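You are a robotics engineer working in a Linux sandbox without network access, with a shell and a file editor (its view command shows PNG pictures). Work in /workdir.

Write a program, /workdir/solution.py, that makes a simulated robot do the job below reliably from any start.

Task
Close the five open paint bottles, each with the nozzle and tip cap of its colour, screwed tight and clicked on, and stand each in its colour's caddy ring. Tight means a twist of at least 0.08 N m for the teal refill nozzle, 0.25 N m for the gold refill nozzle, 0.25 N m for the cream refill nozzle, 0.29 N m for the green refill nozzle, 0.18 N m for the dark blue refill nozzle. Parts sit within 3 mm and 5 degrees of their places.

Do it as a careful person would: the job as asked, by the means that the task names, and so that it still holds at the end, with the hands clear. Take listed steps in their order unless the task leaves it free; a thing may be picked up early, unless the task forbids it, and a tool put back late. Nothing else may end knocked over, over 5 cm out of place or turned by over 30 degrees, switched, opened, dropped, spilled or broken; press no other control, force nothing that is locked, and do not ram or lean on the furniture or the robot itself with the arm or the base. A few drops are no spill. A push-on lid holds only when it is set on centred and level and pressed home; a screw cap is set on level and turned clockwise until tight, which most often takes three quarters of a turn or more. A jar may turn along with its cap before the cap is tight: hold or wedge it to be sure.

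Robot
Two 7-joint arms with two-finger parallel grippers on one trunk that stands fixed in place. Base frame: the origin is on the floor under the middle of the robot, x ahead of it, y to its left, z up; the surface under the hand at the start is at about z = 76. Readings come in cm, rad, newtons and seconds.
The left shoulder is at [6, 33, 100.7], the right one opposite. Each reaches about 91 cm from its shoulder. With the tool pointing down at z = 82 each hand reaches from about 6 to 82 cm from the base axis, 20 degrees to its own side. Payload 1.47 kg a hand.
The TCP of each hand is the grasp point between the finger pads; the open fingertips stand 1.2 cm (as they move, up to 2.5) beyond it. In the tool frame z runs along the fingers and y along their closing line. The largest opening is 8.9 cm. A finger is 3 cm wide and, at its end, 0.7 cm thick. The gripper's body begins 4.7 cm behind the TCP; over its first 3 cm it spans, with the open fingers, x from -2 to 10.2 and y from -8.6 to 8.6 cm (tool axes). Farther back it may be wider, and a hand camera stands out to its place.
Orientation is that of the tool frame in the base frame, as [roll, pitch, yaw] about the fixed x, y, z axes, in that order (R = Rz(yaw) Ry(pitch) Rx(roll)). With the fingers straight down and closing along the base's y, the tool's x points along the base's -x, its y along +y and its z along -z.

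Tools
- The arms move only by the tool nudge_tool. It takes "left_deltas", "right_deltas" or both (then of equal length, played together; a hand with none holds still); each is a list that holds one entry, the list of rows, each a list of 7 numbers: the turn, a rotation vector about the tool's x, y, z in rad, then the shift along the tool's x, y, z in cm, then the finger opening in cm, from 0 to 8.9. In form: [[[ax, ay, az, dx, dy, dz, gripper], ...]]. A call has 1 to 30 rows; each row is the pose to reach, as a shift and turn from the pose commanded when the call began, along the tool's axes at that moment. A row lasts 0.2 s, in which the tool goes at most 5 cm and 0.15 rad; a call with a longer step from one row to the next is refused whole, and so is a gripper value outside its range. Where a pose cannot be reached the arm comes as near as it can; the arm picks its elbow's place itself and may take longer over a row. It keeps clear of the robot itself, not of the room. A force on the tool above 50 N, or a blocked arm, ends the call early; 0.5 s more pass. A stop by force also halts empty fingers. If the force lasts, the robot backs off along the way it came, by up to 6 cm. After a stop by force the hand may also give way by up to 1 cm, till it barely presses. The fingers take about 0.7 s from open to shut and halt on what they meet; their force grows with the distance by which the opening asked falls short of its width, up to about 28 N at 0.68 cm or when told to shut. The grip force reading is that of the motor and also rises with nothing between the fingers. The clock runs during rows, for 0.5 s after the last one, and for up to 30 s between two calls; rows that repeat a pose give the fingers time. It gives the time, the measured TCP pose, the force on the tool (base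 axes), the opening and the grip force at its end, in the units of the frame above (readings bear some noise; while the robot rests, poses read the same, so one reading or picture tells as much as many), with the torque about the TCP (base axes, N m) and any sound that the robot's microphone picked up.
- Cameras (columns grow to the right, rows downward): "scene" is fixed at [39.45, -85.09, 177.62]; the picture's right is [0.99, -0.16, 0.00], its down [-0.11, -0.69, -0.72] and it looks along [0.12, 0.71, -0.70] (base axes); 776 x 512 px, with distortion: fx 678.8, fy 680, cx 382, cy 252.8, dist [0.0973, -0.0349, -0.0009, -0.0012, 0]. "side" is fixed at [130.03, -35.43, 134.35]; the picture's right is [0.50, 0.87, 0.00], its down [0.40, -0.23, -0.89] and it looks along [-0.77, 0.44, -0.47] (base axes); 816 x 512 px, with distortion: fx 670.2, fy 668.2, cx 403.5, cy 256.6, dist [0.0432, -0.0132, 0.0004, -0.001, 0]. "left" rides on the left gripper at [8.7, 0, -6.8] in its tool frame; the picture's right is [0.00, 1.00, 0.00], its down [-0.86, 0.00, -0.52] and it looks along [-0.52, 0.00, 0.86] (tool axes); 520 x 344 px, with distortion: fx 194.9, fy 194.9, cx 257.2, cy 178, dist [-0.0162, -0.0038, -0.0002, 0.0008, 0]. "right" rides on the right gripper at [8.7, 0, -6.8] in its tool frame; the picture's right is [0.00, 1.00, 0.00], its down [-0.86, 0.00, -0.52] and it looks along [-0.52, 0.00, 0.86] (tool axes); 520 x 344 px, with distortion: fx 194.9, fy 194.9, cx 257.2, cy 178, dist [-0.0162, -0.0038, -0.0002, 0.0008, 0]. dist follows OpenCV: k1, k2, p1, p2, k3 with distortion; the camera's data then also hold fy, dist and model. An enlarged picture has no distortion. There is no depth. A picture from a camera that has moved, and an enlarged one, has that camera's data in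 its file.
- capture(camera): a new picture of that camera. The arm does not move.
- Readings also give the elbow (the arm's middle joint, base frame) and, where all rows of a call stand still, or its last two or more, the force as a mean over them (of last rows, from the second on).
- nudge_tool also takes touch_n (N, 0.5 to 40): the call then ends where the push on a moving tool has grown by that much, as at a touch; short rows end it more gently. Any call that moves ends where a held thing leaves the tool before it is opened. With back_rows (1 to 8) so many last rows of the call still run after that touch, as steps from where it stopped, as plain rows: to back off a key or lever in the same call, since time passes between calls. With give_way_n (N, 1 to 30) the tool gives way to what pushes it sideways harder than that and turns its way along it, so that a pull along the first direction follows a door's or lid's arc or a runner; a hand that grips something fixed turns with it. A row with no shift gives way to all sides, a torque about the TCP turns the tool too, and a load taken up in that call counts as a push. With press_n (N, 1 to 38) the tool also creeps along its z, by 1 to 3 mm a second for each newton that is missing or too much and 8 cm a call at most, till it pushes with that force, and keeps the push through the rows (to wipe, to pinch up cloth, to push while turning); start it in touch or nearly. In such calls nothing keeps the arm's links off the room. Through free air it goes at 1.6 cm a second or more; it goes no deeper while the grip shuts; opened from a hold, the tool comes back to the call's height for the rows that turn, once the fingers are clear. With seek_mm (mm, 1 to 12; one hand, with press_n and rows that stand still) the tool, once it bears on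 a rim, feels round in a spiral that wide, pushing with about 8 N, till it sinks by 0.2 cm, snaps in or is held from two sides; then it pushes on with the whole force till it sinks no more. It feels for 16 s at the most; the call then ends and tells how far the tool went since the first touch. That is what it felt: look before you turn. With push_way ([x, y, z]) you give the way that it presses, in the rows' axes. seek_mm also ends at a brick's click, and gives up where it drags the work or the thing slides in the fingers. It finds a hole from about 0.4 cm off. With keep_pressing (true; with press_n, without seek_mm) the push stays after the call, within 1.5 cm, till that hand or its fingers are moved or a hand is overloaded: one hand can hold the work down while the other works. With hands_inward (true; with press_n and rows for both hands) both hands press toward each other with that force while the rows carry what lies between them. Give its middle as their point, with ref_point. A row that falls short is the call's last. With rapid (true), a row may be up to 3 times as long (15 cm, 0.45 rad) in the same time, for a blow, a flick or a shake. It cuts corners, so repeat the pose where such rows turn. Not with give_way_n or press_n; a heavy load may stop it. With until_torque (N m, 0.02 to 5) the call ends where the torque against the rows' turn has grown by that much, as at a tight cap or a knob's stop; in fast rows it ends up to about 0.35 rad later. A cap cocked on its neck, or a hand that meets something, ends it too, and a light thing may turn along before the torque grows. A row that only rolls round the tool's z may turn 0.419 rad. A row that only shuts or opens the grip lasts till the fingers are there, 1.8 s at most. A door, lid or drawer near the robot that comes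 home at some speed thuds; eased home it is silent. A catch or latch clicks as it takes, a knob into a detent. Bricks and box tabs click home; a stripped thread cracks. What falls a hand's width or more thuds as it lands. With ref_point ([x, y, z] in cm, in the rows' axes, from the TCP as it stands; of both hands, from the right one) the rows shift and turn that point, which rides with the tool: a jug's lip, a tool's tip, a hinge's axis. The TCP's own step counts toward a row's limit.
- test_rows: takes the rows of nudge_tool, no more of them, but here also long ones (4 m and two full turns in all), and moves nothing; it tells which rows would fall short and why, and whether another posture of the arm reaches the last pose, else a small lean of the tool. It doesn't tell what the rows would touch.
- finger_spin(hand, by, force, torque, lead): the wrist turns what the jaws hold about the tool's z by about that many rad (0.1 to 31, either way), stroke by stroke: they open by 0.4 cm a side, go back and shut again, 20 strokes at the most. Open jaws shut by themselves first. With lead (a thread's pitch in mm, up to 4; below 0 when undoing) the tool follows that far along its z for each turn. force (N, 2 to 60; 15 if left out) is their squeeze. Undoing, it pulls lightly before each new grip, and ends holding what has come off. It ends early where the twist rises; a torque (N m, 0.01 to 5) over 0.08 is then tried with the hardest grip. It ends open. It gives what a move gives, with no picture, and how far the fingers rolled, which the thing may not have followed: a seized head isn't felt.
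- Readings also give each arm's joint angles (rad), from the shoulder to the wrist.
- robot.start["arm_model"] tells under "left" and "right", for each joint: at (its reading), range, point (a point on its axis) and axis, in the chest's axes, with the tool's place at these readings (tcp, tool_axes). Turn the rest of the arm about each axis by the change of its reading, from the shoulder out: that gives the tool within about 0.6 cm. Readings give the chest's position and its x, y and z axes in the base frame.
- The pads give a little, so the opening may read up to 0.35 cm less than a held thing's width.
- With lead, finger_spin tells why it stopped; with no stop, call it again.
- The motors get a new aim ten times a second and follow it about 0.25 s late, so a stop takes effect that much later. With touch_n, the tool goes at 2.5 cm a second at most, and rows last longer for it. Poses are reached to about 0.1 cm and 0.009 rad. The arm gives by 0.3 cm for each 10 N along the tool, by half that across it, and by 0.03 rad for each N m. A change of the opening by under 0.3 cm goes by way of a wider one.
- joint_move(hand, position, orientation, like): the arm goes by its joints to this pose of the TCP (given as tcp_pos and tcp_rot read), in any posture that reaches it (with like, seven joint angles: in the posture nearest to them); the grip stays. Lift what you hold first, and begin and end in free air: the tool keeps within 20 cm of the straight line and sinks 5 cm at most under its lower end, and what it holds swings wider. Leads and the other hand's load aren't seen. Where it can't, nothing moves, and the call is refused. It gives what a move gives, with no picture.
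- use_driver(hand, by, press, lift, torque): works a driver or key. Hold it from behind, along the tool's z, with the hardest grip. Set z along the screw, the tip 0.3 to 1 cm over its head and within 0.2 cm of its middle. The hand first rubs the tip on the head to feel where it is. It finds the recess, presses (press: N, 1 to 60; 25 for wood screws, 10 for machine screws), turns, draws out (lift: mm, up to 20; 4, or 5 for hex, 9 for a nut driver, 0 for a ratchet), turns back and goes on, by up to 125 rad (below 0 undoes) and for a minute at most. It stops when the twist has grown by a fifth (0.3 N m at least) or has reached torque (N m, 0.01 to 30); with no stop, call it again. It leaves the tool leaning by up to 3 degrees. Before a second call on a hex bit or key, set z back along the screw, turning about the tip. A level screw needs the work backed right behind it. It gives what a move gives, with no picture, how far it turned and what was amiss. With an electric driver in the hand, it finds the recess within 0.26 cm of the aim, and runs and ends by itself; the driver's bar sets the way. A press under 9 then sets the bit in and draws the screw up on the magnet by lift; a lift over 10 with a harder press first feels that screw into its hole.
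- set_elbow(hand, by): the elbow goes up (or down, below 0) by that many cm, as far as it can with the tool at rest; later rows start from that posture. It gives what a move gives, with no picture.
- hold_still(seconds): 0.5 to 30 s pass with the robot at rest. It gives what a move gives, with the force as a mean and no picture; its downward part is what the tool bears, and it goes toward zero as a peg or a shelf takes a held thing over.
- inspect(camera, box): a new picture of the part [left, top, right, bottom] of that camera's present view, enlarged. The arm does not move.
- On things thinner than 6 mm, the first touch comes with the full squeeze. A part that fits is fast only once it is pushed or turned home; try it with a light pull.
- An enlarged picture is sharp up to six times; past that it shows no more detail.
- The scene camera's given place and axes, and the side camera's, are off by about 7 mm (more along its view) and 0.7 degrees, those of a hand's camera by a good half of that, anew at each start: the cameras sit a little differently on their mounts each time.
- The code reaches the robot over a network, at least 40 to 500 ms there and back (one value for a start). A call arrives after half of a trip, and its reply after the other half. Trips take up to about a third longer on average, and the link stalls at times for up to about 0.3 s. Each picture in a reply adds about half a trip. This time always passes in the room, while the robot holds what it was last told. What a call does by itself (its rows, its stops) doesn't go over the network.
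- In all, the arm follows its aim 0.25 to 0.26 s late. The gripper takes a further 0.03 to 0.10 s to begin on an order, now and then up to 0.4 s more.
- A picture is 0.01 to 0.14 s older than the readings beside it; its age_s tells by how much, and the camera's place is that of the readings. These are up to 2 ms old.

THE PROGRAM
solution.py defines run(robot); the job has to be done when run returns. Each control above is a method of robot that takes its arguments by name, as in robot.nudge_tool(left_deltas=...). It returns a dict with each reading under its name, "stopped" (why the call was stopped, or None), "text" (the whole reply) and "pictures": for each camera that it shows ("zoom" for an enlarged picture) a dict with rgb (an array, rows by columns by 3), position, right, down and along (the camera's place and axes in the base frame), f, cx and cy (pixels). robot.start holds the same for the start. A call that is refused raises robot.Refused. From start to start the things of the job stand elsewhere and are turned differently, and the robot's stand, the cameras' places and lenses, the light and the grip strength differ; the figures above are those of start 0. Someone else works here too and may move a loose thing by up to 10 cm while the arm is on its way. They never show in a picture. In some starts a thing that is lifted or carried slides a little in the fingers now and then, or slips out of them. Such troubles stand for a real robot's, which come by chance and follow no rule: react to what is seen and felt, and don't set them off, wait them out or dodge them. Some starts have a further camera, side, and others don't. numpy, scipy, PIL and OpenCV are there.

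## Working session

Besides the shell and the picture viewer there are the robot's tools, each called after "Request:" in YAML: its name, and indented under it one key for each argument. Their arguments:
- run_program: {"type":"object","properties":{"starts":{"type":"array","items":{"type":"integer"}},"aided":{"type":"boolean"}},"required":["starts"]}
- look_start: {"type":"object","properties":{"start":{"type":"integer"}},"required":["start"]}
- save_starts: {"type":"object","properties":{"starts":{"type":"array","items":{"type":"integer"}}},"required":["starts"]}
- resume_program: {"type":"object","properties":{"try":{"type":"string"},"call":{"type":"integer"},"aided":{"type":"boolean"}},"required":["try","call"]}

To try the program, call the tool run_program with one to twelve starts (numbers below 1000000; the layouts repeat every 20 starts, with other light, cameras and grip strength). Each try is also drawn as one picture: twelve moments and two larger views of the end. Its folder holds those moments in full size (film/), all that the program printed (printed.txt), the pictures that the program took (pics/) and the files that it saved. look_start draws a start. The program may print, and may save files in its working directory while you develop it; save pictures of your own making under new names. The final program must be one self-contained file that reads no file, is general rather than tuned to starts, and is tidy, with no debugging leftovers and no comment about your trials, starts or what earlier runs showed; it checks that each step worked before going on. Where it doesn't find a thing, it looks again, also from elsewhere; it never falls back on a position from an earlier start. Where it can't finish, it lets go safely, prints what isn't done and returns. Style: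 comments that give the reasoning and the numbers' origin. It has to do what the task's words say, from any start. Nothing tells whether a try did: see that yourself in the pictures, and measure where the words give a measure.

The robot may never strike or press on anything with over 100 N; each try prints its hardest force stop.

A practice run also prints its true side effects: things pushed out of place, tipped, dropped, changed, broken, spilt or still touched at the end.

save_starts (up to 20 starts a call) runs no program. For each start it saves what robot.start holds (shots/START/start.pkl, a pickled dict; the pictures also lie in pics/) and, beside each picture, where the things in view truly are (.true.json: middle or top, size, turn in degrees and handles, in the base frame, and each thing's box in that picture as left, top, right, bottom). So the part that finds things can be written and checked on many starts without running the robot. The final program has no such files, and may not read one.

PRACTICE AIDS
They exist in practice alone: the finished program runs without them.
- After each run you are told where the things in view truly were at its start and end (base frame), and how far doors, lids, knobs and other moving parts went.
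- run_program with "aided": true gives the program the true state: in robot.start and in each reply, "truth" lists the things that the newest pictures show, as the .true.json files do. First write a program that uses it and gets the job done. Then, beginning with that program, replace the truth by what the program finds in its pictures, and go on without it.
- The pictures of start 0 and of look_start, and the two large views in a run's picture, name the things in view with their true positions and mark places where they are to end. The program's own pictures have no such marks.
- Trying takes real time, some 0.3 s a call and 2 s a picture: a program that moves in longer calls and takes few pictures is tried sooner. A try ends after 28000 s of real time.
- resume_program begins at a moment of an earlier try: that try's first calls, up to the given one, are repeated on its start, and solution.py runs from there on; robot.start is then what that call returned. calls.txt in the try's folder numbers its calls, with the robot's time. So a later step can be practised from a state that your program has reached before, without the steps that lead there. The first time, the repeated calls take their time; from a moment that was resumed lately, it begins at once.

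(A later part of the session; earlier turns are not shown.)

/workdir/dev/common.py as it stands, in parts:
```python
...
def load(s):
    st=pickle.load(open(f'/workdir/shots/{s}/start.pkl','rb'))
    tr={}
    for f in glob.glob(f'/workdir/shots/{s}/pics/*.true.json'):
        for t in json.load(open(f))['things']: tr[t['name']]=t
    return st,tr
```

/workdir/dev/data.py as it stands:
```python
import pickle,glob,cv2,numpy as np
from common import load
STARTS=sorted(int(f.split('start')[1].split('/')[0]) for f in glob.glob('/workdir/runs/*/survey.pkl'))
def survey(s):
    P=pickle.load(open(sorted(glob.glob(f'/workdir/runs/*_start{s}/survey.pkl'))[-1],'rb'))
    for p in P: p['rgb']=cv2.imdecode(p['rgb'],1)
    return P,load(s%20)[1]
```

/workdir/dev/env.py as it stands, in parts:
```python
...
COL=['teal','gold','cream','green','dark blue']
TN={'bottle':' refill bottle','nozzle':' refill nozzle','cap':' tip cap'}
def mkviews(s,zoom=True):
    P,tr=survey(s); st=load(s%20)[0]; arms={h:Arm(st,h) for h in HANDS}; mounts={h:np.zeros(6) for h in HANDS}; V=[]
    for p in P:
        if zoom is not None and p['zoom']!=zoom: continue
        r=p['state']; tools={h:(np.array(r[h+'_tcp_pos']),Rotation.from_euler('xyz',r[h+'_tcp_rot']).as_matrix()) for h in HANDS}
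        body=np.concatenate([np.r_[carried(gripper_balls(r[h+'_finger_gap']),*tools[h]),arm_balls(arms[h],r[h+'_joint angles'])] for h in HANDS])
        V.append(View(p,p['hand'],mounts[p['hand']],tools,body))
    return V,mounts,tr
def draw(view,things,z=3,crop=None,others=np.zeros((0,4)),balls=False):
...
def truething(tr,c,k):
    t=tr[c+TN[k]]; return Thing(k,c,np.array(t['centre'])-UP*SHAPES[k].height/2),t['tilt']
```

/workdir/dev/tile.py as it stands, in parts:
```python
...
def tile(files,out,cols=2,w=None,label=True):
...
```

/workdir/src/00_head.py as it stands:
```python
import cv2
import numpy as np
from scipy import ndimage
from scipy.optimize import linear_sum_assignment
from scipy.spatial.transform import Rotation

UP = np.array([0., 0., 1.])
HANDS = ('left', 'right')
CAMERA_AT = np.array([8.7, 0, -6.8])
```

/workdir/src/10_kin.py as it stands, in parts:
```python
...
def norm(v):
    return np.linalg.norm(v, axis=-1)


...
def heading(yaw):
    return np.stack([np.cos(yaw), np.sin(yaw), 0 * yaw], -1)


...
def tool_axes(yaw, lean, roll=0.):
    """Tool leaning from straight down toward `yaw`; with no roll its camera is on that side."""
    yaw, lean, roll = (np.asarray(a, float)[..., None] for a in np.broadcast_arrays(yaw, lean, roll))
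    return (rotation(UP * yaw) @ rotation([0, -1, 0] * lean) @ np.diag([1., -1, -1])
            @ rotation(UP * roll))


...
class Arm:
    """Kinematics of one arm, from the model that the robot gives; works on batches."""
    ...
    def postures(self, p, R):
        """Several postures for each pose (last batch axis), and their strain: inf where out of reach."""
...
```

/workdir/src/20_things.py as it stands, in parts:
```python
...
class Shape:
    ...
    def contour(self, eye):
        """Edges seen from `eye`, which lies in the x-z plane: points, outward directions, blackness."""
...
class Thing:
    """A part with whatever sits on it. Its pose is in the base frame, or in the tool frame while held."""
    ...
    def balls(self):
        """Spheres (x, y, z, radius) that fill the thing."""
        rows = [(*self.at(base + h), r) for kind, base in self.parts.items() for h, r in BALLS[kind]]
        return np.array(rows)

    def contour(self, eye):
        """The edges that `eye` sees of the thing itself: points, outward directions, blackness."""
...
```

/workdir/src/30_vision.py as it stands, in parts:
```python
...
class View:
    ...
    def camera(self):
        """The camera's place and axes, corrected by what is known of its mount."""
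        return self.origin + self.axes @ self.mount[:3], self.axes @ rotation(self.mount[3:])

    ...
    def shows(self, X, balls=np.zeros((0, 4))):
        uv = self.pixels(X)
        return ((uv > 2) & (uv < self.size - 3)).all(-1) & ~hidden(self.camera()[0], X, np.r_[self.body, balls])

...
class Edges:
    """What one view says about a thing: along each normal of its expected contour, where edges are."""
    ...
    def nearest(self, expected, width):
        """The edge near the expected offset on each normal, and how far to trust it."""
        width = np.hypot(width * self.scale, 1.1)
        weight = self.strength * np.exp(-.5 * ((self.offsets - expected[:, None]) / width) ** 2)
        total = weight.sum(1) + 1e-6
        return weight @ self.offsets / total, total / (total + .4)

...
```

View /workdir/v/a.png

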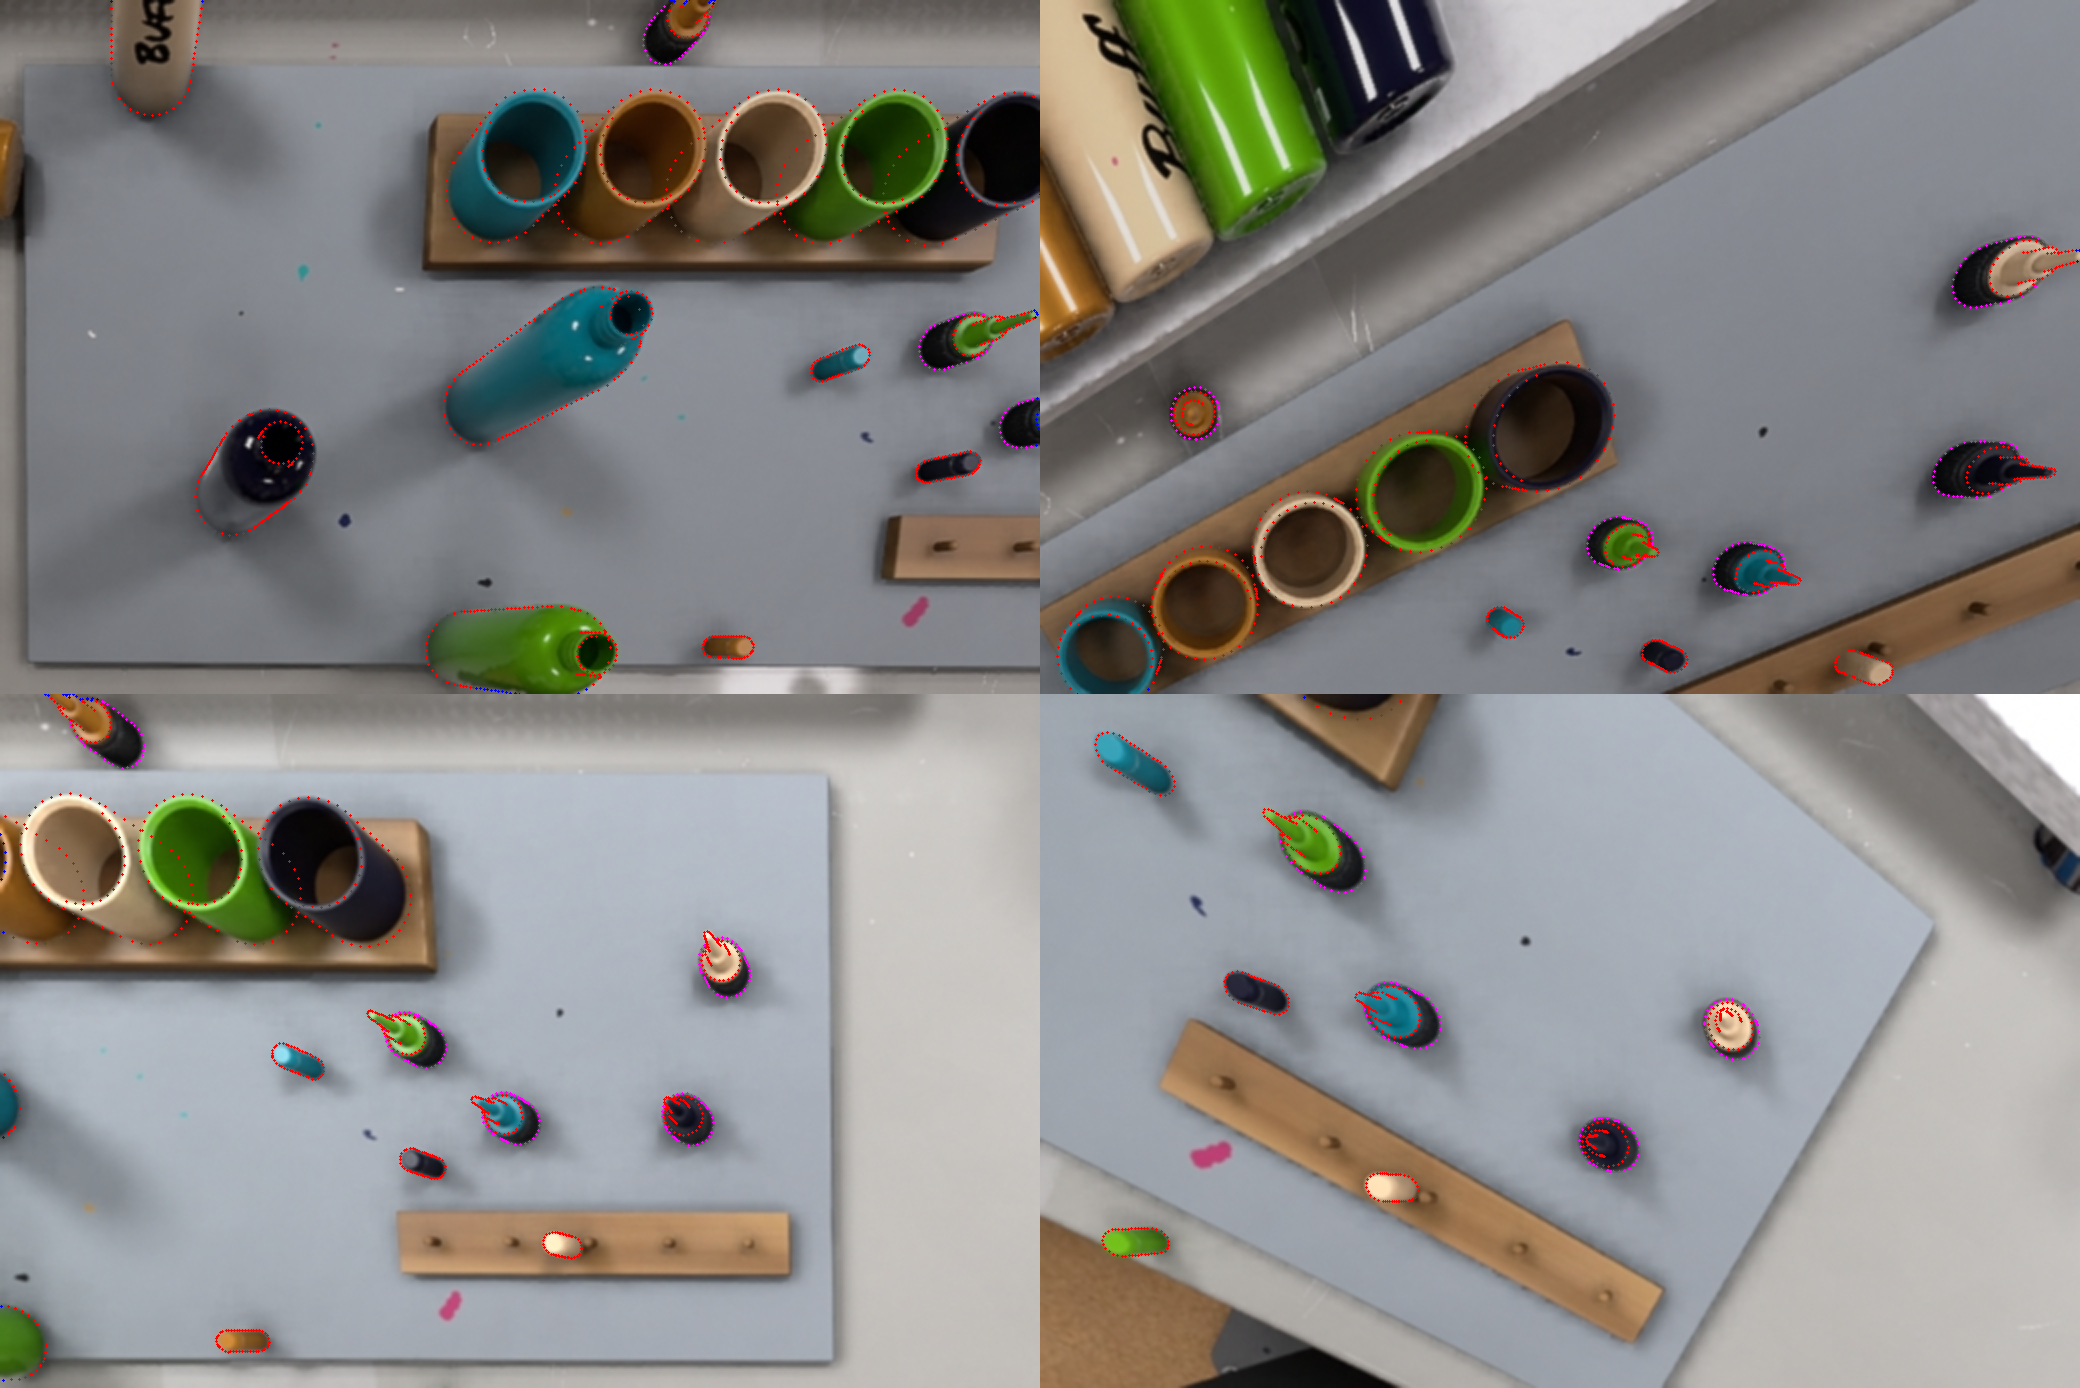

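```bash
cd /workdir; cat > dev/s1.py <<'E'
import pickle, time
# tcp x,y,z, yaw, lean, roll, stereo
STATIONS=[(27,34,111,0,15,0,1),(34,9,111,-5,40,0,1),(50,8,111,0,-4,-15,0),(62,9,111,0,12,35,0),(62,36,111,0,10,-25,1),(50,38,112,-80,35,0,0),(50,14,111,75,35,0,0)]
def run(robot):
    arms={h:Arm(robot.start,h) for h in HANDS}; r=robot.start; pics=[]; log=open('log.txt','w'); t0=time.time()
    def go(h,p,R):
        q,c=arms[h].postures(np.array(p,float),R); k=np.argmin(c)
        r=robot.joint_move(hand=h,position=[float(x) for x in p],orientation=[float(x) for x in Rotation.from_matrix(R).as_euler('xyz')],like=[float(x) for x in q[k]])
        print(h,r['t'],np.round(c,2),np.round(q[k],2),r[h+'_joint angles'],np.round(r[h+'_tcp_pos']-np.array(p),2),r['stopped'],file=log)
        return r
    def park(h):
        s=arms[h].side; return go(h,[24,s*44,112],tool_axes(s*.3,0))
    def shot(h,r,box,zoom):
        z=robot.inspect(camera=h,box=box); p=z['pictures']['zoom']
        pics.append(dict(p,hand=h,zoom=zoom,state={k:v for k,v in r.items() if k.startswith(HANDS)}))
        pics[-1]['rgb']=cv2.imencode('.png',p['rgb'])[1]
    try:
        park('right')
        for h in HANDS:
            s=arms[h].side
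            for x,y,z,yaw,lean,roll,stereo in STATIONS:
                R=tool_axes(np.radians(s*yaw),np.radians(lean),np.radians(s*roll))
                r=go(h,[x,s*y,z],R)
                for box in ([20,0,300,186],[220,0,500,186]): shot(h,r,box,True)
                if stereo:
                    shot(h,r,[0,0,520,344],False)
                    for d in ([3.5,0,0],[-3.5,3.5,0]):
                        r=robot.nudge_tool(**{h+'_deltas':[[[0,0,0,*map(float,np.array(d)@R),8.9]]*2]}); shot(h,r,[0,0,520,344],False)
            park(h)
    except Exception as e: print(repr(e))
    print('real',time.time()-t0)
    pickle.dump(pics,open('survey.pkl','wb'))
E
cat > /tmp/a.py <<'E'
exec(open('/workdir/dev/env.py').read()); exec(open('dev/s1.py').read())
st,tr=load(0); x=np.arange(90,24,-6.); y=np.arange(66,-60,-6.); X=np.stack(np.broadcast_arrays(x[:,None],y,77.),-1); N=0
for h in HANDS:
    a=Arm(st,h); s=a.side
    for x_,y_,z,yaw,lean,roll,_ in STATIONS:
        R=tool_axes(np.radians(s*yaw),np.radians(lean),np.radians(s*roll)); p=np.array([x_,s*y_,z*1.])
        q,c=a.postures(p,R)
        if s>0: print(c,q[np.argmin(c)])
        L=(X-p-R@CAMERA_AT)@R@np.array([[0,1,0],[-.856,0,-.517],[-.517,0,.856]]).T; u=257+195*L[...,0]/L[...,2]; v=178+195*L[...,1]/L[...,2]
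        N=N+((u>15)&(u<505)&(v>0)&(v<195)&(L[...,2]>0))
print(y.astype(int)); print(np.c_[x.astype(int),N])
E
python /tmp/a.py
```

```text
[0.   0.09 0.   0.39 0.  ] [-0.05 -1.14 -0.01  2.49  0.01  1.53 -0.05]
[0. 0. 0. 0. 0.] [ 0.67 -0.79  0.22  2.51 -0.39  0.92  0.94]
[0.  0.  0.  0.2 0. ] [ 0.5   0.17 -0.    1.41  0.03  1.62  0.76]
[0.01 0.   0.   0.62 0.03] [-0.17  0.44  0.86  1.25 -0.45  1.42  0.03]
[0. 0. 0. 0. 0.] [-0.06  0.15 -0.    1.5   0.01  1.32  0.38]
[0. 0. 0. 0. 0.] [-0.24 -0.07 -0.18  1.77  0.58  1.6  -1.85]
[0.   0.   0.   0.11 0.31] [ 0.63  0.15  0.07  1.52 -0.56  1.73  1.99]
[ 66  60  54  48  42  36  30  24  18  12   6   0  -6 -12 -18 -24 -30 -36 -42 -48 -54]
[[90  2  2  3  3  4  4  5  5  5  7  7  6  7  7  5  5  5  4  4  3  3]
 [84  2  3  4  4  5  6  6  6  7  7  7  8  7  7  7  6  6  6  5  4  4]
 [78  1  2  5  5  5  6  6  7  7  7  8  8  8  7  7  7  7  6  5  5  5]
 [72  2  2  4  5  5  6  6  8  7  8  8  8  8  8  7  8  6  6  5  5  4]
 [66  2  3  4  4  4  6  7  8  8  7  9 10  9  7  8  8  7  6  4  4  4]
 [60  1  3  4  4  4  6  8  9  9  8  9  8  9  8  9  9  8  6  4  4  4]
 [54  2  4  4  6  7  8  8  9  9  9 10 10 10  9  9  9  9  8  7  6  4]
 [48  3  4  4  7  7  7  7  8  8  9 10 10 10  9  8  8  7  7  7  7  5]
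 [42  3  3  3  6  5  6  7  8  7  9  9 10  9  9  7  8  7  6  5  6  4]
 [36  3  2  3  3  4  4  6  6  5  7  6  6  6  7  5  6  6  4  4  4  3]
 [30  2  2  3  3  3  3  4  5  4  5  6  6  6  5  4  5  4  3  3  3  3]]
```

```bash
cd /workdir; python dev/build.py src/00_head.py src/10_kin.py dev/s1.py; for d in runs/008_*; do mv $d/survey.pkl $d/survey_old.pkl; rm -rf $d/pics; done; df -h /workdir | tail -1
```

```text
/dev/vda        252G  1.8G   80G   3% /
```

Request:
run_program:
  starts: [121,123,126,130,132,134,136,137]
  aided: true

```text
start 121: the program ran to its end; ended at 80 s after 75 calls; force stops 0; side effects: none; picture: runs/009_start121/film.png
truly, at the start (base frame, cm): bottle caddy middle [63.0, 5.0, 79.0], turned -90.0 degrees; teal refill bottle middle [52.0, 16.6, 82.9], turned 17.0 degrees; gold refill bottle middle [65.0, 49.2, 78.2], turned 167.0 degrees; cream refill bottle middle [69.4, 35.9, 82.9], turned -94.0 degrees; green refill bottle middle [38.1, 16.9, 82.9], turned 77.0 degrees; dark blue refill bottle middle [46.8, 30.8, 82.9], turned 154.0 degrees; teal refill nozzle middle [51.0, -14.6, 78.9], turned -170.0 degrees; teal tip cap middle [54.0, -2.8, 77.9], turned 161.0 degrees; gold refill nozzle middle [71.8, 7.1, 78.1], turned 86.0 degrees; gold tip cap middle [38.2, 1.9, 77.9], turned -41.0 degrees; cream refill nozzle middle [59.3, -27.1, 78.9], turned -36.0 degrees; cream tip cap middle [43.7, -17.7, 78.7], turned 18.0 degrees; green refill nozzle middle [55.3, -9.4, 78.9], turned -4.0 degrees; green tip cap middle [34.7, -8.8, 77.1], turned -9.0 degrees; dark blue refill nozzle middle [51.0, -24.8, 78.9], turned -121.0 degrees; dark blue tip cap middle [48.4, -9.5, 77.9], turned -171.0 degrees
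truly, at the end (base frame, cm): bottle caddy middle [63.0, 5.0, 79.0], turned -90.0 degrees; teal refill bottle middle [52.0, 16.6, 82.9], turned 17.0 degrees; gold refill bottle middle [65.0, 49.2, 78.2], turned 167.0 degrees; cream refill bottle middle [69.4, 35.9, 82.9], turned -94.0 degrees; green refill bottle middle [38.1, 16.9, 82.9], turned 77.0 degrees; dark blue refill bottle middle [46.8, 30.8, 82.9], turned 154.0 degrees; teal refill nozzle middle [51.0, -14.6, 78.9], turned -170.0 degrees; teal tip cap middle [54.0, -2.8, 77.9], turned 161.0 degrees; gold refill nozzle middle [71.8, 7.1, 78.1], turned 86.0 degrees; gold tip cap middle [38.2, 1.9, 77.9], turned -41.0 degrees; cream refill nozzle middle [59.3, -27.1, 78.9], turned -36.0 degrees; cream tip cap middle [43.7, -17.7, 78.7], turned 18.0 degrees; green refill nozzle middle [55.3, -9.4, 78.9], turned -4.0 degrees; green tip cap middle [34.7, -8.8, 77.1], turned -9.0 degrees; dark blue refill nozzle middle [51.0, -24.8, 78.9], turned -121.0 degrees; dark blue tip cap middle [48.4, -9.5, 77.9], turned -171.0 degrees
real 112.84050822257996

start 123: the program ran to its end; ended at 79 s after 75 calls; force stops 0; side effects: none; picture: runs/009_start123/film.png
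truly, at the start (base frame, cm): bottle caddy middle [68.6, 10.9, 79.0], turned -92.0 degrees; teal refill bottle middle [59.6, 17.6, 82.9], turned 154.0 degrees; gold refill bottle middle [72.3, 44.5, 82.9], turned 111.0 degrees; cream refill bottle middle [66.0, 33.0, 82.9], turned 152.0 degrees; green refill bottle middle [44.3, 14.4, 82.9], turned 10.0 degrees; dark blue refill bottle middle [54.2, 26.7, 82.9], turned 142.0 degrees; teal refill nozzle middle [55.6, -3.9, 78.9], turned -143.0 degrees; teal tip cap middle [56.5, -15.0, 77.9], turned 105.0 degrees; gold refill nozzle middle [73.1, -16.9, 78.9], turned -103.0 degrees; gold tip cap middle [53.7, 5.3, 77.9], turned 93.0 degrees; cream refill nozzle middle [81.3, 3.5, 76.9], turned -111.0 degrees; cream tip cap middle [56.9, -23.0, 77.9], turned -130.0 degrees; green refill nozzle middle [44.2, -0.7, 78.9], turned -8.0 degrees; green tip cap middle [56.8, 5.2, 77.9], turned 19.0 degrees; dark blue refill nozzle middle [40.0, -15.4, 78.1], turned -160.0 degrees; dark blue tip cap middle [47.9, -17.9, 78.7], turned 89.0 degrees
truly, at the end (base frame, cm): bottle caddy middle [68.6, 10.9, 79.0], turned -92.0 degrees; teal refill bottle middle [59.6, 17.6, 82.9], turned 154.0 degrees; gold refill bottle middle [72.3, 44.5, 82.9], turned 111.0 degrees; cream refill bottle middle [66.0, 33.0, 82.9], turned 152.0 degrees; green refill bottle middle [44.3, 14.4, 82.9], turned 10.0 degrees; dark blue refill bottle middle [54.2, 26.7, 82.9], turned 142.0 degrees; teal refill nozzle middle [55.6, -3.9, 78.9], turned -143.0 degrees; teal tip cap middle [56.5, -15.0, 77.9], turned 105.0 degrees; gold refill nozzle middle [73.1, -16.9, 78.9], turned -103.0 degrees; gold tip cap middle [53.7, 5.3, 77.9], turned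 93.0 degrees; cream refill nozzle middle [81.3, 3.5, 76.9], turned -111.0 degrees; cream tip cap middle [56.9, -23.0, 77.9], turned -130.0 degrees; green refill nozzle middle [44.2, -0.7, 78.9], turned -8.0 degrees; green tip cap middle [56.8, 5.2, 77.9], turned 19.0 degrees; dark blue refill nozzle middle [40.0, -15.4, 78.1], turned -160.0 degrees; dark blue tip cap middle [47.9, -17.9, 78.7], turned 89.0 degrees
real 103.84212040901184

start 126: the program ran to its end; ended at 80 s after 75 calls; force stops 0; side effects: none; picture: runs/009_start126/film.png
truly, at the start (base frame, cm): bottle caddy middle [67.3, -4.0, 79.0], turned -89.0 degrees; teal refill bottle middle [58.2, 6.9, 82.9], turned -48.0 degrees; gold refill bottle middle [65.6, 23.0, 82.9], turned -148.0 degrees; cream refill bottle middle [73.3, 28.9, 82.9], turned -22.0 degrees; green refill bottle middle [48.0, 39.8, 78.2], turned 18.0 degrees; dark blue refill bottle middle [44.9, 10.6, 82.9], turned 171.0 degrees; teal refill nozzle middle [54.1, -41.2, 78.9], turned -125.0 degrees; teal tip cap middle [51.7, -6.1, 77.9], turned 10.0 degrees; gold refill nozzle middle [64.7, -28.9, 78.9], turned -36.0 degrees; gold tip cap middle [56.7, -19.3, 77.9], turned 58.0 degrees; cream refill nozzle middle [63.0, -40.2, 78.9], turned -71.0 degrees; cream tip cap middle [44.2, -15.4, 77.9], turned 142.0 degrees; green refill nozzle middle [57.4, -1.1, 78.9], turned 166.0 degrees; green tip cap middle [56.5, -10.3, 77.9], turned 157.0 degrees; dark blue refill nozzle middle [44.5, -4.9, 78.9], turned -17.0 degrees; dark blue tip cap middle [44.7, -31.9, 77.9], turned 86.0 degrees
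truly, at the end (base frame, cm): bottle caddy middle [67.3, -4.0, 79.0], turned -89.0 degrees; teal refill bottle middle [58.2, 6.9, 82.9], turned -48.0 degrees; gold refill bottle middle [65.6, 23.0, 82.9], turned -148.0 degrees; cream refill bottle middle [73.3, 28.9, 82.9], turned -22.0 degrees; green refill bottle middle [48.0, 39.8, 78.2], turned 18.0 degrees; dark blue refill bottle middle [44.9, 10.6, 82.9], turned 171.0 degrees; teal refill nozzle middle [54.1, -41.2, 78.9], turned -125.0 degrees; teal tip cap middle [51.7, -6.1, 77.9], turned 10.0 degrees; gold refill nozzle middle [64.7, -28.9, 78.9], turned -36.0 degrees; gold tip cap middle [56.7, -19.3, 77.9], turned 58.0 degrees; cream refill nozzle middle [63.0, -40.2, 78.9], turned -71.0 degrees; cream tip cap middle [44.2, -15.4, 77.9], turned 142.0 degrees; green refill nozzle middle [57.4, -1.1, 78.9], turned 166.0 degrees; green tip cap middle [56.5, -10.3, 77.9], turned 157.0 degrees; dark blue refill nozzle middle [44.5, -4.9, 78.9], turned -17.0 degrees; dark blue tip cap middle [44.7, -31.9, 77.9], turned 86.0 degrees
real 103.09987044334412

start 130: the program ran to its end; ended at 83 s after 75 calls; force stops 0; side effects: none; picture: runs/009_start130/film.png
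truly, at the start (base frame, cm): bottle caddy middle [67.8, -9.3, 79.0], turned -85.0 degrees; teal refill bottle middle [58.1, 32.1, 82.9], turned -174.0 degrees; gold refill bottle middle [71.7, 22.7, 82.9], turned 26.0 degrees; cream refill bottle middle [70.7, 31.0, 82.9], turned 53.0 degrees; green refill bottle middle [46.2, 4.5, 82.9], turned 35.0 degrees; dark blue refill bottle middle [43.7, 25.9, 82.9], turned -141.0 degrees; teal refill nozzle middle [53.0, -8.5, 78.9], turned -172.0 degrees; teal tip cap middle [41.6, -32.0, 77.9], turned -19.0 degrees; gold refill nozzle middle [68.1, -43.2, 78.9], turned -7.0 degrees; gold tip cap middle [59.2, -39.5, 77.9], turned -2.0 degrees; cream refill nozzle middle [71.2, -37.4, 78.9], turned 9.0 degrees; cream tip cap middle [43.8, -29.5, 77.9], turned -173.0 degrees; green refill nozzle middle [57.4, -17.2, 78.9], turned -127.0 degrees; green tip cap middle [48.1, -14.6, 77.9], turned -47.0 degrees; dark blue refill nozzle middle [48.4, -4.0, 78.9], turned 118.0 degrees; dark blue tip cap middle [59.3, -44.7, 76.6], turned 179.0 degrees
truly, at the end (base frame, cm): bottle caddy middle [67.8, -9.3, 79.0], turned -85.0 degrees; teal refill bottle middle [58.1, 32.1, 82.9], turned -174.0 degrees; gold refill bottle middle [71.7, 22.7, 82.9], turned 26.0 degrees; cream refill bottle middle [70.7, 31.0, 82.9], turned 53.0 degrees; green refill bottle middle [46.2, 4.5, 82.9], turned 35.0 degrees; dark blue refill bottle middle [43.7, 25.9, 82.9], turned -141.0 degrees; teal refill nozzle middle [53.0, -8.5, 78.9], turned -172.0 degrees; teal tip cap middle [41.6, -32.0, 77.9], turned -19.0 degrees; gold refill nozzle middle [68.1, -43.2, 78.9], turned -7.0 degrees; gold tip cap middle [59.2, -39.5, 77.9], turned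 -2.0 degrees; cream refill nozzle middle [71.2, -37.4, 78.9], turned 9.0 degrees; cream tip cap middle [43.8, -29.5, 77.9], turned -173.0 degrees; green refill nozzle middle [57.4, -17.2, 78.9], turned -127.0 degrees; green tip cap middle [48.1, -14.6, 77.9], turned -47.0 degrees; dark blue refill nozzle middle [48.4, -4.0, 78.9], turned 118.0 degrees; dark blue tip cap middle [59.3, -44.7, 76.6], turned 179.0 degrees
real 115.42742347717285

start 132: the program ran to its end; ended at 68 s after 75 calls; force stops 0; side effects: none; picture: runs/009_start132/film.png
truly, at the start (base frame, cm): bottle caddy middle [64.1, -5.2, 79.0], turned -91.0 degrees; teal refill bottle middle [56.0, 25.6, 82.9], turned -81.0 degrees; gold refill bottle middle [65.3, 30.9, 82.9], turned -82.0 degrees; cream refill bottle middle [69.3, 23.7, 82.9], turned -30.0 degrees; green refill bottle middle [48.3, 29.3, 82.9], turned 147.0 degrees; dark blue refill bottle middle [55.7, -7.5, 82.9], turned -94.0 degrees; teal refill nozzle middle [34.3, -34.1, 78.1], turned 73.0 degrees; teal tip cap middle [49.3, -3.1, 77.9], turned 118.0 degrees; gold refill nozzle middle [65.3, -33.3, 78.9], turned -167.0 degrees; gold tip cap middle [43.9, 6.3, 77.9], turned 74.0 degrees; cream refill nozzle middle [76.8, -11.2, 76.9], turned -84.0 degrees; cream tip cap middle [55.5, -38.3, 77.9], turned 61.0 degrees; green refill nozzle middle [49.2, -39.1, 78.9], turned -77.0 degrees; green tip cap middle [56.5, 1.2, 77.9], turned 92.0 degrees; dark blue refill nozzle middle [50.8, -16.6, 78.9], turned -134.0 degrees; dark blue tip cap middle [38.4, -29.0, 77.9], turned -144.0 degrees
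truly, at the end (base frame, cm): bottle caddy middle [64.1, -5.2, 79.0], turned -91.0 degrees; teal refill bottle middle [56.0, 25.6, 82.9], turned -81.0 degrees; gold refill bottle middle [65.3, 30.9, 82.9], turned -82.0 degrees; cream refill bottle middle [69.3, 23.7, 82.9], turned -30.0 degrees; green refill bottle middle [48.3, 29.3, 82.9], turned 147.0 degrees; dark blue refill bottle middle [55.7, -7.5, 82.9], turned -94.0 degrees; teal refill nozzle middle [34.3, -34.1, 78.1], turned 73.0 degrees; teal tip cap middle [49.3, -3.1, 77.9], turned 118.0 degrees; gold refill nozzle middle [65.3, -33.3, 78.9], turned -167.0 degrees; gold tip cap middle [43.9, 6.3, 77.9], turned 74.0 degrees; cream refill nozzle middle [76.8, -11.2, 76.9], turned -84.0 degrees; cream tip cap middle [55.5, -38.3, 77.9], turned 61.0 degrees; green refill nozzle middle [49.2, -39.1, 78.9], turned -77.0 degrees; green tip cap middle [56.5, 1.2, 77.9], turned 92.0 degrees; dark blue refill nozzle middle [50.8, -16.6, 78.9], turned -134.0 degrees; dark blue tip cap middle [38.4, -29.0, 77.9], turned -144.0 degrees
real 101.54936575889587

start 134: the program ran to its end; ended at 89 s after 75 calls; force stops 0; side effects: none; picture: runs/009_start134/film.png
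truly, at the start (base frame, cm): bottle caddy middle [73.8, -1.4, 79.0], turned 89.0 degrees; teal refill bottle middle [49.5, 47.8, 78.2], turned -175.0 degrees; gold refill bottle middle [69.7, 29.5, 82.9], turned -36.0 degrees; cream refill bottle middle [68.7, 44.2, 78.2], turned 166.0 degrees; green refill bottle middle [42.9, 9.9, 82.9], turned -34.0 degrees; dark blue refill bottle middle [48.6, 19.8, 82.9], turned 159.0 degrees; teal refill nozzle middle [62.7, -22.3, 78.9], turned -9.0 degrees; teal tip cap middle [56.2, -16.1, 77.9], turned 21.0 degrees; gold refill nozzle middle [67.0, -43.6, 76.9], turned 51.0 degrees; gold tip cap middle [49.7, 12.1, 77.9], turned -128.0 degrees; cream refill nozzle middle [69.1, -32.5, 78.9], turned -44.0 degrees; cream tip cap middle [43.4, -32.1, 77.9], turned -135.0 degrees; green refill nozzle middle [62.4, 9.9, 78.9], turned -2.0 degrees; green tip cap middle [50.7, -9.9, 77.9], turned 149.0 degrees; dark blue refill nozzle middle [45.5, -6.0, 78.9], turned -170.0 degrees; dark blue tip cap middle [54.3, -12.8, 77.9], turned -11.0 degrees
truly, at the end (base frame, cm): bottle caddy middle [73.8, -1.4, 79.0], turned 89.0 degrees; teal refill bottle middle [49.5, 47.8, 78.2], turned -175.0 degrees; gold refill bottle middle [69.7, 29.5, 82.9], turned -36.0 degrees; cream refill bottle middle [68.7, 44.2, 78.2], turned 166.0 degrees; green refill bottle middle [42.9, 9.9, 82.9], turned -34.0 degrees; dark blue refill bottle middle [48.6, 19.8, 82.9], turned 159.0 degrees; teal refill nozzle middle [62.7, -22.3, 78.9], turned -9.0 degrees; teal tip cap middle [56.2, -16.1, 77.9], turned 21.0 degrees; gold refill nozzle middle [67.0, -43.6, 76.9], turned 51.0 degrees; gold tip cap middle [49.7, 12.1, 77.9], turned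 -128.0 degrees; cream refill nozzle middle [69.1, -32.5, 78.9], turned -44.0 degrees; cream tip cap middle [43.4, -32.1, 77.9], turned -135.0 degrees; green refill nozzle middle [62.4, 9.9, 78.9], turned -2.0 degrees; green tip cap middle [50.7, -9.9, 77.9], turned 149.0 degrees; dark blue refill nozzle middle [45.5, -6.0, 78.9], turned -170.0 degrees; dark blue tip cap middle [54.3, -12.8, 77.9], turned -11.0 degrees
real 118.09155488014221

start 136: the program ran to its end; ended at 62 s after 75 calls; force stops 0; side effects: none; picture: runs/009_start136/film.png
truly, at the start (base frame, cm): bottle caddy middle [58.0, 10.0, 79.0], turned -90.0 degrees; teal refill bottle middle [32.1, 21.5, 82.9], turned 4.0 degrees; gold refill bottle middle [60.9, 32.5, 82.9], turned 133.0 degrees; cream refill bottle middle [66.8, 41.2, 82.6], turned -116.0 degrees; green refill bottle middle [39.4, 22.6, 82.9], turned -65.0 degrees; dark blue refill bottle middle [32.2, 37.2, 82.9], turned -14.0 degrees; teal refill nozzle middle [35.6, -35.3, 78.1], turned -42.0 degrees; teal tip cap middle [36.0, 8.2, 77.9], turned -69.0 degrees; gold refill nozzle middle [53.1, -21.1, 78.9], turned 4.0 degrees; gold tip cap middle [44.6, 23.9, 77.9], turned -81.0 degrees; cream refill nozzle middle [56.7, -27.1, 78.9], turned -169.0 degrees; cream tip cap middle [33.0, -0.2, 77.9], turned 84.0 degrees; green refill nozzle middle [51.5, -34.1, 78.1], turned -33.0 degrees; green tip cap middle [30.8, -25.4, 77.1], turned 16.0 degrees; dark blue refill nozzle middle [47.6, -6.1, 78.9], turned -65.0 degrees; dark blue tip cap middle [52.4, -14.3, 77.9], turned -152.0 degrees
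truly, at the end (base frame, cm): bottle caddy middle [58.0, 10.0, 79.0], turned -90.0 degrees; teal refill bottle middle [32.1, 21.5, 82.9], turned 4.0 degrees; gold refill bottle middle [60.9, 32.5, 82.9], turned 133.0 degrees; cream refill bottle middle [66.8, 41.2, 82.6], turned -116.0 degrees; green refill bottle middle [39.4, 22.6, 82.9], turned -65.0 degrees; dark blue refill bottle middle [32.2, 37.2, 82.9], turned -14.0 degrees; teal refill nozzle middle [35.6, -35.3, 78.1], turned -42.0 degrees; teal tip cap middle [36.0, 8.2, 77.9], turned -69.0 degrees; gold refill nozzle middle [53.1, -21.1, 78.9], turned 4.0 degrees; gold tip cap middle [44.6, 23.9, 77.9], turned -81.0 degrees; cream refill nozzle middle [56.7, -27.1, 78.9], turned -169.0 degrees; cream tip cap middle [33.0, -0.2, 77.9], turned 84.0 degrees; green refill nozzle middle [51.5, -34.1, 78.1], turned -33.0 degrees; green tip cap middle [30.8, -25.4, 77.1], turned 16.0 degrees; dark blue refill nozzle middle [47.6, -6.1, 78.9], turned -65.0 degrees; dark blue tip cap middle [52.4, -14.3, 77.9], turned -152.0 degrees
real 91.80868721008301

start 137: the program ran to its end; ended at 97 s after 75 calls; force stops 0; side effects: none; picture: runs/009_start137/film.png
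truly, at the start (base frame, cm): bottle caddy middle [62.6, 4.1, 79.0], turned -91.0 degrees; teal refill bottle middle [54.4, 17.8, 82.9], turned -165.0 degrees; gold refill bottle middle [63.8, 41.8, 82.9], turned 100.0 degrees; cream refill bottle middle [58.1, 26.2, 82.9], turned -60.0 degrees; green refill bottle middle [46.7, 11.1, 82.9], turned -11.0 degrees; dark blue refill bottle middle [44.4, 2.1, 82.9], turned 5.0 degrees; teal refill nozzle middle [45.7, -4.4, 78.9], turned -32.0 degrees; teal tip cap middle [54.4, -25.2, 77.9], turned 108.0 degrees; gold refill nozzle middle [67.3, -15.9, 78.9], turned -17.0 degrees; gold tip cap middle [36.5, -14.4, 77.9], turned 28.0 degrees; cream refill nozzle middle [70.7, -27.0, 78.4], turned 77.0 degrees; cream tip cap middle [46.8, -22.1, 77.9], turned -176.0 degrees; green refill nozzle middle [56.0, -20.0, 78.9], turned 69.0 degrees; green tip cap middle [40.5, -3.1, 77.9], turned -163.0 degrees; dark blue refill nozzle middle [56.0, -33.6, 78.9], turned -179.0 degrees; dark blue tip cap middle [50.1, -6.7, 77.9], turned 19.0 degrees
truly, at the end (base frame, cm): bottle caddy middle [62.6, 4.1, 79.0], turned -91.0 degrees; teal refill bottle middle [54.4, 17.8, 82.9], turned -165.0 degrees; gold refill bottle middle [63.8, 41.8, 82.9], turned 100.0 degrees; cream refill bottle middle [58.1, 26.2, 82.9], turned -60.0 degrees; green refill bottle middle [46.7, 11.1, 82.9], turned -11.0 degrees; dark blue refill bottle middle [44.4, 2.1, 82.9], turned 5.0 degrees; teal refill nozzle middle [45.7, -4.4, 78.9], turned -32.0 degrees; teal tip cap middle [54.4, -25.2, 77.9], turned 108.0 degrees; gold refill nozzle middle [67.3, -15.9, 78.9], turned -17.0 degrees; gold tip cap middle [36.5, -14.4, 77.9], turned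 28.0 degrees; cream refill nozzle middle [70.7, -27.0, 78.4], turned 77.0 degrees; cream tip cap middle [46.8, -22.1, 77.9], turned -176.0 degrees; green refill nozzle middle [56.0, -20.0, 78.9], turned 69.0 degrees; green tip cap middle [40.5, -3.1, 77.9], turned -163.0 degrees; dark blue refill nozzle middle [56.0, -33.6, 78.9], turned -179.0 degrees; dark blue tip cap middle [50.1, -6.7, 77.9], turned 19.0 degrees
real 115.07388734817505
```

```bash
cd /workdir; cat > /tmp/a.py <<'E'
exec(open('/workdir/dev/env.py').read())
from collections import defaultdict
RES=defaultdict(list)
for s in STARTS:
    V,mounts,tr=mkviews(s)
    cd=tr['bottle caddy']; T=[];C=[]
    for k,c in enumerate(COL):
        T.append(Thing('ring',c,np.array(cd['centre'])*[1,1,0]+[0,0,78]+heading(np.radians(cd['yaw']))*6*(k-2)))
        for kind in TN:
            t,tilt=truething(tr,c,kind)
            if tilt<2: T.append(t)
    C=np.array([t.foot for t in T]); t0=time.time()
    big=[t for t in T if t.kind in('ring','bottle')]
    fit(big,V,1.2,[1,1,1,.001,.001,.001],mounts=mounts)
    fit(T,V,.5,[1,1,1,.001,.001,.001],mounts=mounts)
    E=np.array([t.foot for t in T])-C; K=np.array([t.kind for t in T])
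    print(s,*[f'{k} {E[K==k].mean(0)} {E[K==k].std(0).max():.2f}' for k in ('ring','bottle','nozzle','cap')],mounts['left'][:3],mounts['right'][:3])
    for t,c in zip(T,C):
        t.foot[2]=c[2]+E[K=='cap'][:,2].mean()
        oth=np.concatenate([o.balls() for o in T if o is not t])
        for v in V:
            e=Edges(t,v,0,oth)
            if e.count>5:
                X,a,b=t.contour(v.camera()[0]); X=X[v.shows(X+.05*a,oth)]; a=a[v.shows(t.contour(v.camera()[0])[0]+.05*a,oth)]
                o,w=e.nearest(np.zeros(e.count),.15); d=X-t.foot; px=np.linalg.norm(e.by_thing[:,:3],axis=1)
                for dd,aa,oo,ww in zip(d,a,o/px,w):
                    r=np.hypot(*dd[:2])
                    if ww>.5: RES[t.kind,round(r,1),round(dd[2]*(.5 if t.kind=='bottle' and 1<dd[2]<9 else 2))].append((dd[:2]@aa[:2]/r,aa[2],oo,dd[2]))
for k,v in sorted(RES.items()):
    v=np.array(v)
    if len(v)>150: print(k[:2],'h %.2f'%v[:,3].mean(),len(v),'dr,dh',np.linalg.solve(v[:,:2].T@v[:,:2]+3*np.eye(2),v[:,:2].T@v[:,2]),'mean %.2f'%v[:,2].mean())
V,mounts,tr=mkviews(121,False); print(V[0].f,V[0].size,V[0].centre)
tile([draw(V[i],[],2,balls=(i in(0,12))) for i in (0,3,6,12)],'v/a.png',2)
E
python /tmp/a.py
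```

```text
121 ring [ 0.03 -0.07 -0.01] 0.07 bottle [-0.01 -0.07  0.05] 0.05 nozzle [ 0.02 -0.06  0.16] 0.05 cap [ 0.05 -0.06  0.14] 0.03 [-0.09  0.13  0.81] [ 0.2   0.1  -0.96]
123 ring [ 0.09  0.12 -0.05] 0.02 bottle [ 0.    0.15 -0.02] 0.06 nozzle [0.01 0.04 0.06] 0.04 cap [0.03 0.01 0.  ] 0.04 [-0.48 -0.02 -0.03] [-0.08  0.37 -0.29]
126 ring [ 0.08 -0.08 -0.03] 0.05 bottle [-0.01 -0.05  0.04] 0.05 nozzle [ 0.07 -0.04  0.1 ] 0.05 cap [ 0.08 -0.1   0.08] 0.03 [ 0.42 -0.06 -0.23] [0.46 0.39 0.49]
130 ring [0.12 0.01 0.02] 0.08 bottle [ 0.1  -0.06  0.03] 0.05 nozzle [ 0.11 -0.04  0.12] 0.07 cap [ 0.1  -0.03  0.15] 0.03 [0.05 0.22 0.04] [ 0.24 -0.58  0.21]
132 ring [ 0.    0.05 -0.1 ] 0.05 bottle [ 0.03  0.09 -0.06] 0.05 nozzle [-0.08 -0.02  0.11] 0.02 cap [-0.02  0.02  0.03] 0.06 [ 0.16 -0.25  0.42] [-0.12 -0.27 -0.55]
134 ring [ 0.12  0.09 -0.05] 0.06 bottle [0.09 0.1  0.02] 0.05 nozzle [0.04 0.1  0.1 ] 0.05 cap [0.04 0.09 0.05] 0.03 [0.08 0.08 0.32] [ 0.56 -0.15 -0.53]
136 ring [-0.07 -0.03 -0.11] 0.05 bottle [-0.13 -0.01 -0.  ] 0.12 nozzle [-0.05 -0.04  0.15] 0.04 cap [-0.07 -0.06  0.05] 0.08 [-0.18  0.11 -0.47] [ 0.14 -0.14 -0.5 ]
137 ring [-0.13 -0.02 -0.13] 0.07 bottle [-0.12  0.03 -0.08] 0.07 nozzle [-0.11 -0.06  0.07] 0.04 cap [-0.11 -0.1   0.01] 0.03 [ 0.29 -0.07 -0.4 ] [-0.1  -0.01 -0.18]
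('bottle', np.float64(0.8)) h 12.20 1197 dr,dh [ 0.01 -0.01] mean -0.01
('bottle', np.float64(0.9)) h 11.51 332 dr,dh [ 0.02 -0.  ] mean 0.02
('bottle', np.float64(0.9)) h 12.17 2819 dr,dh [ 0.02 -0.12] mean -0.03
('bottle', np.float64(1.7)) h 10.58 607 dr,dh [-0.   -0.01] mean -0.00
('bottle', np.float64(1.8)) h 10.45 298 dr,dh [-0.03 -0.01] mean -0.03
('bottle', np.float64(2.0)) h 10.06 2097 dr,dh [-0.06  0.02] mean -0.05
('bottle', np.float64(2.1)) h 9.63 485 dr,dh [-0.03 -0.01] mean -0.04
('bottle', np.float64(2.1)) h 9.91 427 dr,dh [-0.03 -0.  ] mean -0.03
('bottle', np.float64(2.2)) h 0.15 2730 dr,dh [-0.13 -0.15] mean -0.06
('bottle', np.float64(2.2)) h 1.62 2230 dr,dh [-0.16  0.  ] mean -0.16
('bottle', np.float64(2.2)) h 3.91 2046 dr,dh [-0.13 -0.  ] mean -0.13
('bottle', np.float64(2.2)) h 5.88 2373 dr,dh [-0.12 -0.01] mean -0.12
('bottle', np.float64(2.2)) h 7.83 2593 dr,dh [-0.1  -0.01] mean -0.10
('bottle', np.float64(2.2)) h 9.15 1810 dr,dh [-0.08  0.04] mean -0.08
('bottle', np.float64(2.2)) h 9.34 486 dr,dh [-0.04 -0.01] mean -0.04
('cap', np.float64(0.5)) h 2.18 307 dr,dh [-0.02 -0.01] mean -0.02
('cap', np.float64(0.6)) h 0.02 4927 dr,dh [-0.06 -0.02] mean -0.05
('cap', np.float64(0.6)) h 0.45 2414 dr,dh [-0.05  0.  ] mean -0.05
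('cap', np.float64(0.6)) h 1.00 2384 dr,dh [-0.05 -0.  ] mean -0.05
('cap', np.float64(0.6)) h 1.54 2342 dr,dh [-0.04 -0.  ] mean -0.04
('cap', np.float64(0.6)) h 1.99 4460 dr,dh [-0.05  0.  ] mean -0.05
('nozzle', np.float64(0.2)) h 3.62 1016 dr,dh [0.03 0.  ] mean 0.03
('nozzle', np.float64(0.2)) h 4.06 2258 dr,dh [ 0.05 -0.16] mean 0.02
('nozzle', np.float64(0.3)) h 2.67 391 dr,dh [0.07 0.01] mean 0.07
('nozzle', np.float64(0.3)) h 2.97 1330 dr,dh [0.06 0.01] mean 0.06
('nozzle', np.float64(0.3)) h 3.33 985 dr,dh [0.04 0.  ] mean 0.04
('nozzle', np.float64(0.6)) h 1.63 278 dr,dh [ 0.1 -0. ] mean 0.10
('nozzle', np.float64(0.6)) h 1.98 881 dr,dh [ 0.1 -0. ] mean 0.10
('nozzle', np.float64(0.6)) h 2.53 3149 dr,dh [ 0.11 -0.18] mean 0.07
('nozzle', np.float64(1.1)) h 1.53 7959 dr,dh [0.03 0.  ] mean 0.03
('nozzle', np.float64(1.2)) h 1.42 1128 dr,dh [-0.03  0.02] mean -0.02
('nozzle', np.float64(1.3)) h 0.01 5458 dr,dh [-0.02  0.04] mean -0.03
('nozzle', np.float64(1.3)) h 0.45 1131 dr,dh [-0.01  0.  ] mean -0.01
('nozzle', np.float64(1.3)) h 1.01 1643 dr,dh [-0.02 -0.05] mean -0.02
('ring', np.float64(2.4)) h 3.20 3789 dr,dh [-0.06 -0.11] mean 0.01
('ring', np.float64(2.5)) h 3.20 2165 dr,dh [-0.06 -0.13] mean 0.02
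('ring', np.float64(2.8)) h 0.03 5180 dr,dh [-0.1  -0.06] mean -0.08
('ring', np.float64(2.8)) h 0.69 754 dr,dh [-0.09 -0.  ] mean -0.09
('ring', np.float64(2.8)) h 1.14 758 dr,dh [-0.09  0.  ] mean -0.09
('ring', np.float64(2.8)) h 1.60 795 dr,dh [-0.09 -0.  ] mean -0.09
('ring', np.float64(2.8)) h 2.06 798 dr,dh [-0.08 -0.  ] mean -0.08
('ring', np.float64(2.8)) h 2.51 822 dr,dh [-0.07 -0.  ] mean -0.07
('ring', np.float64(2.8)) h 3.18 8525 dr,dh [-0.06 -0.11] mean -0.09
177.7 [520 347] [257.9 178.3]
```

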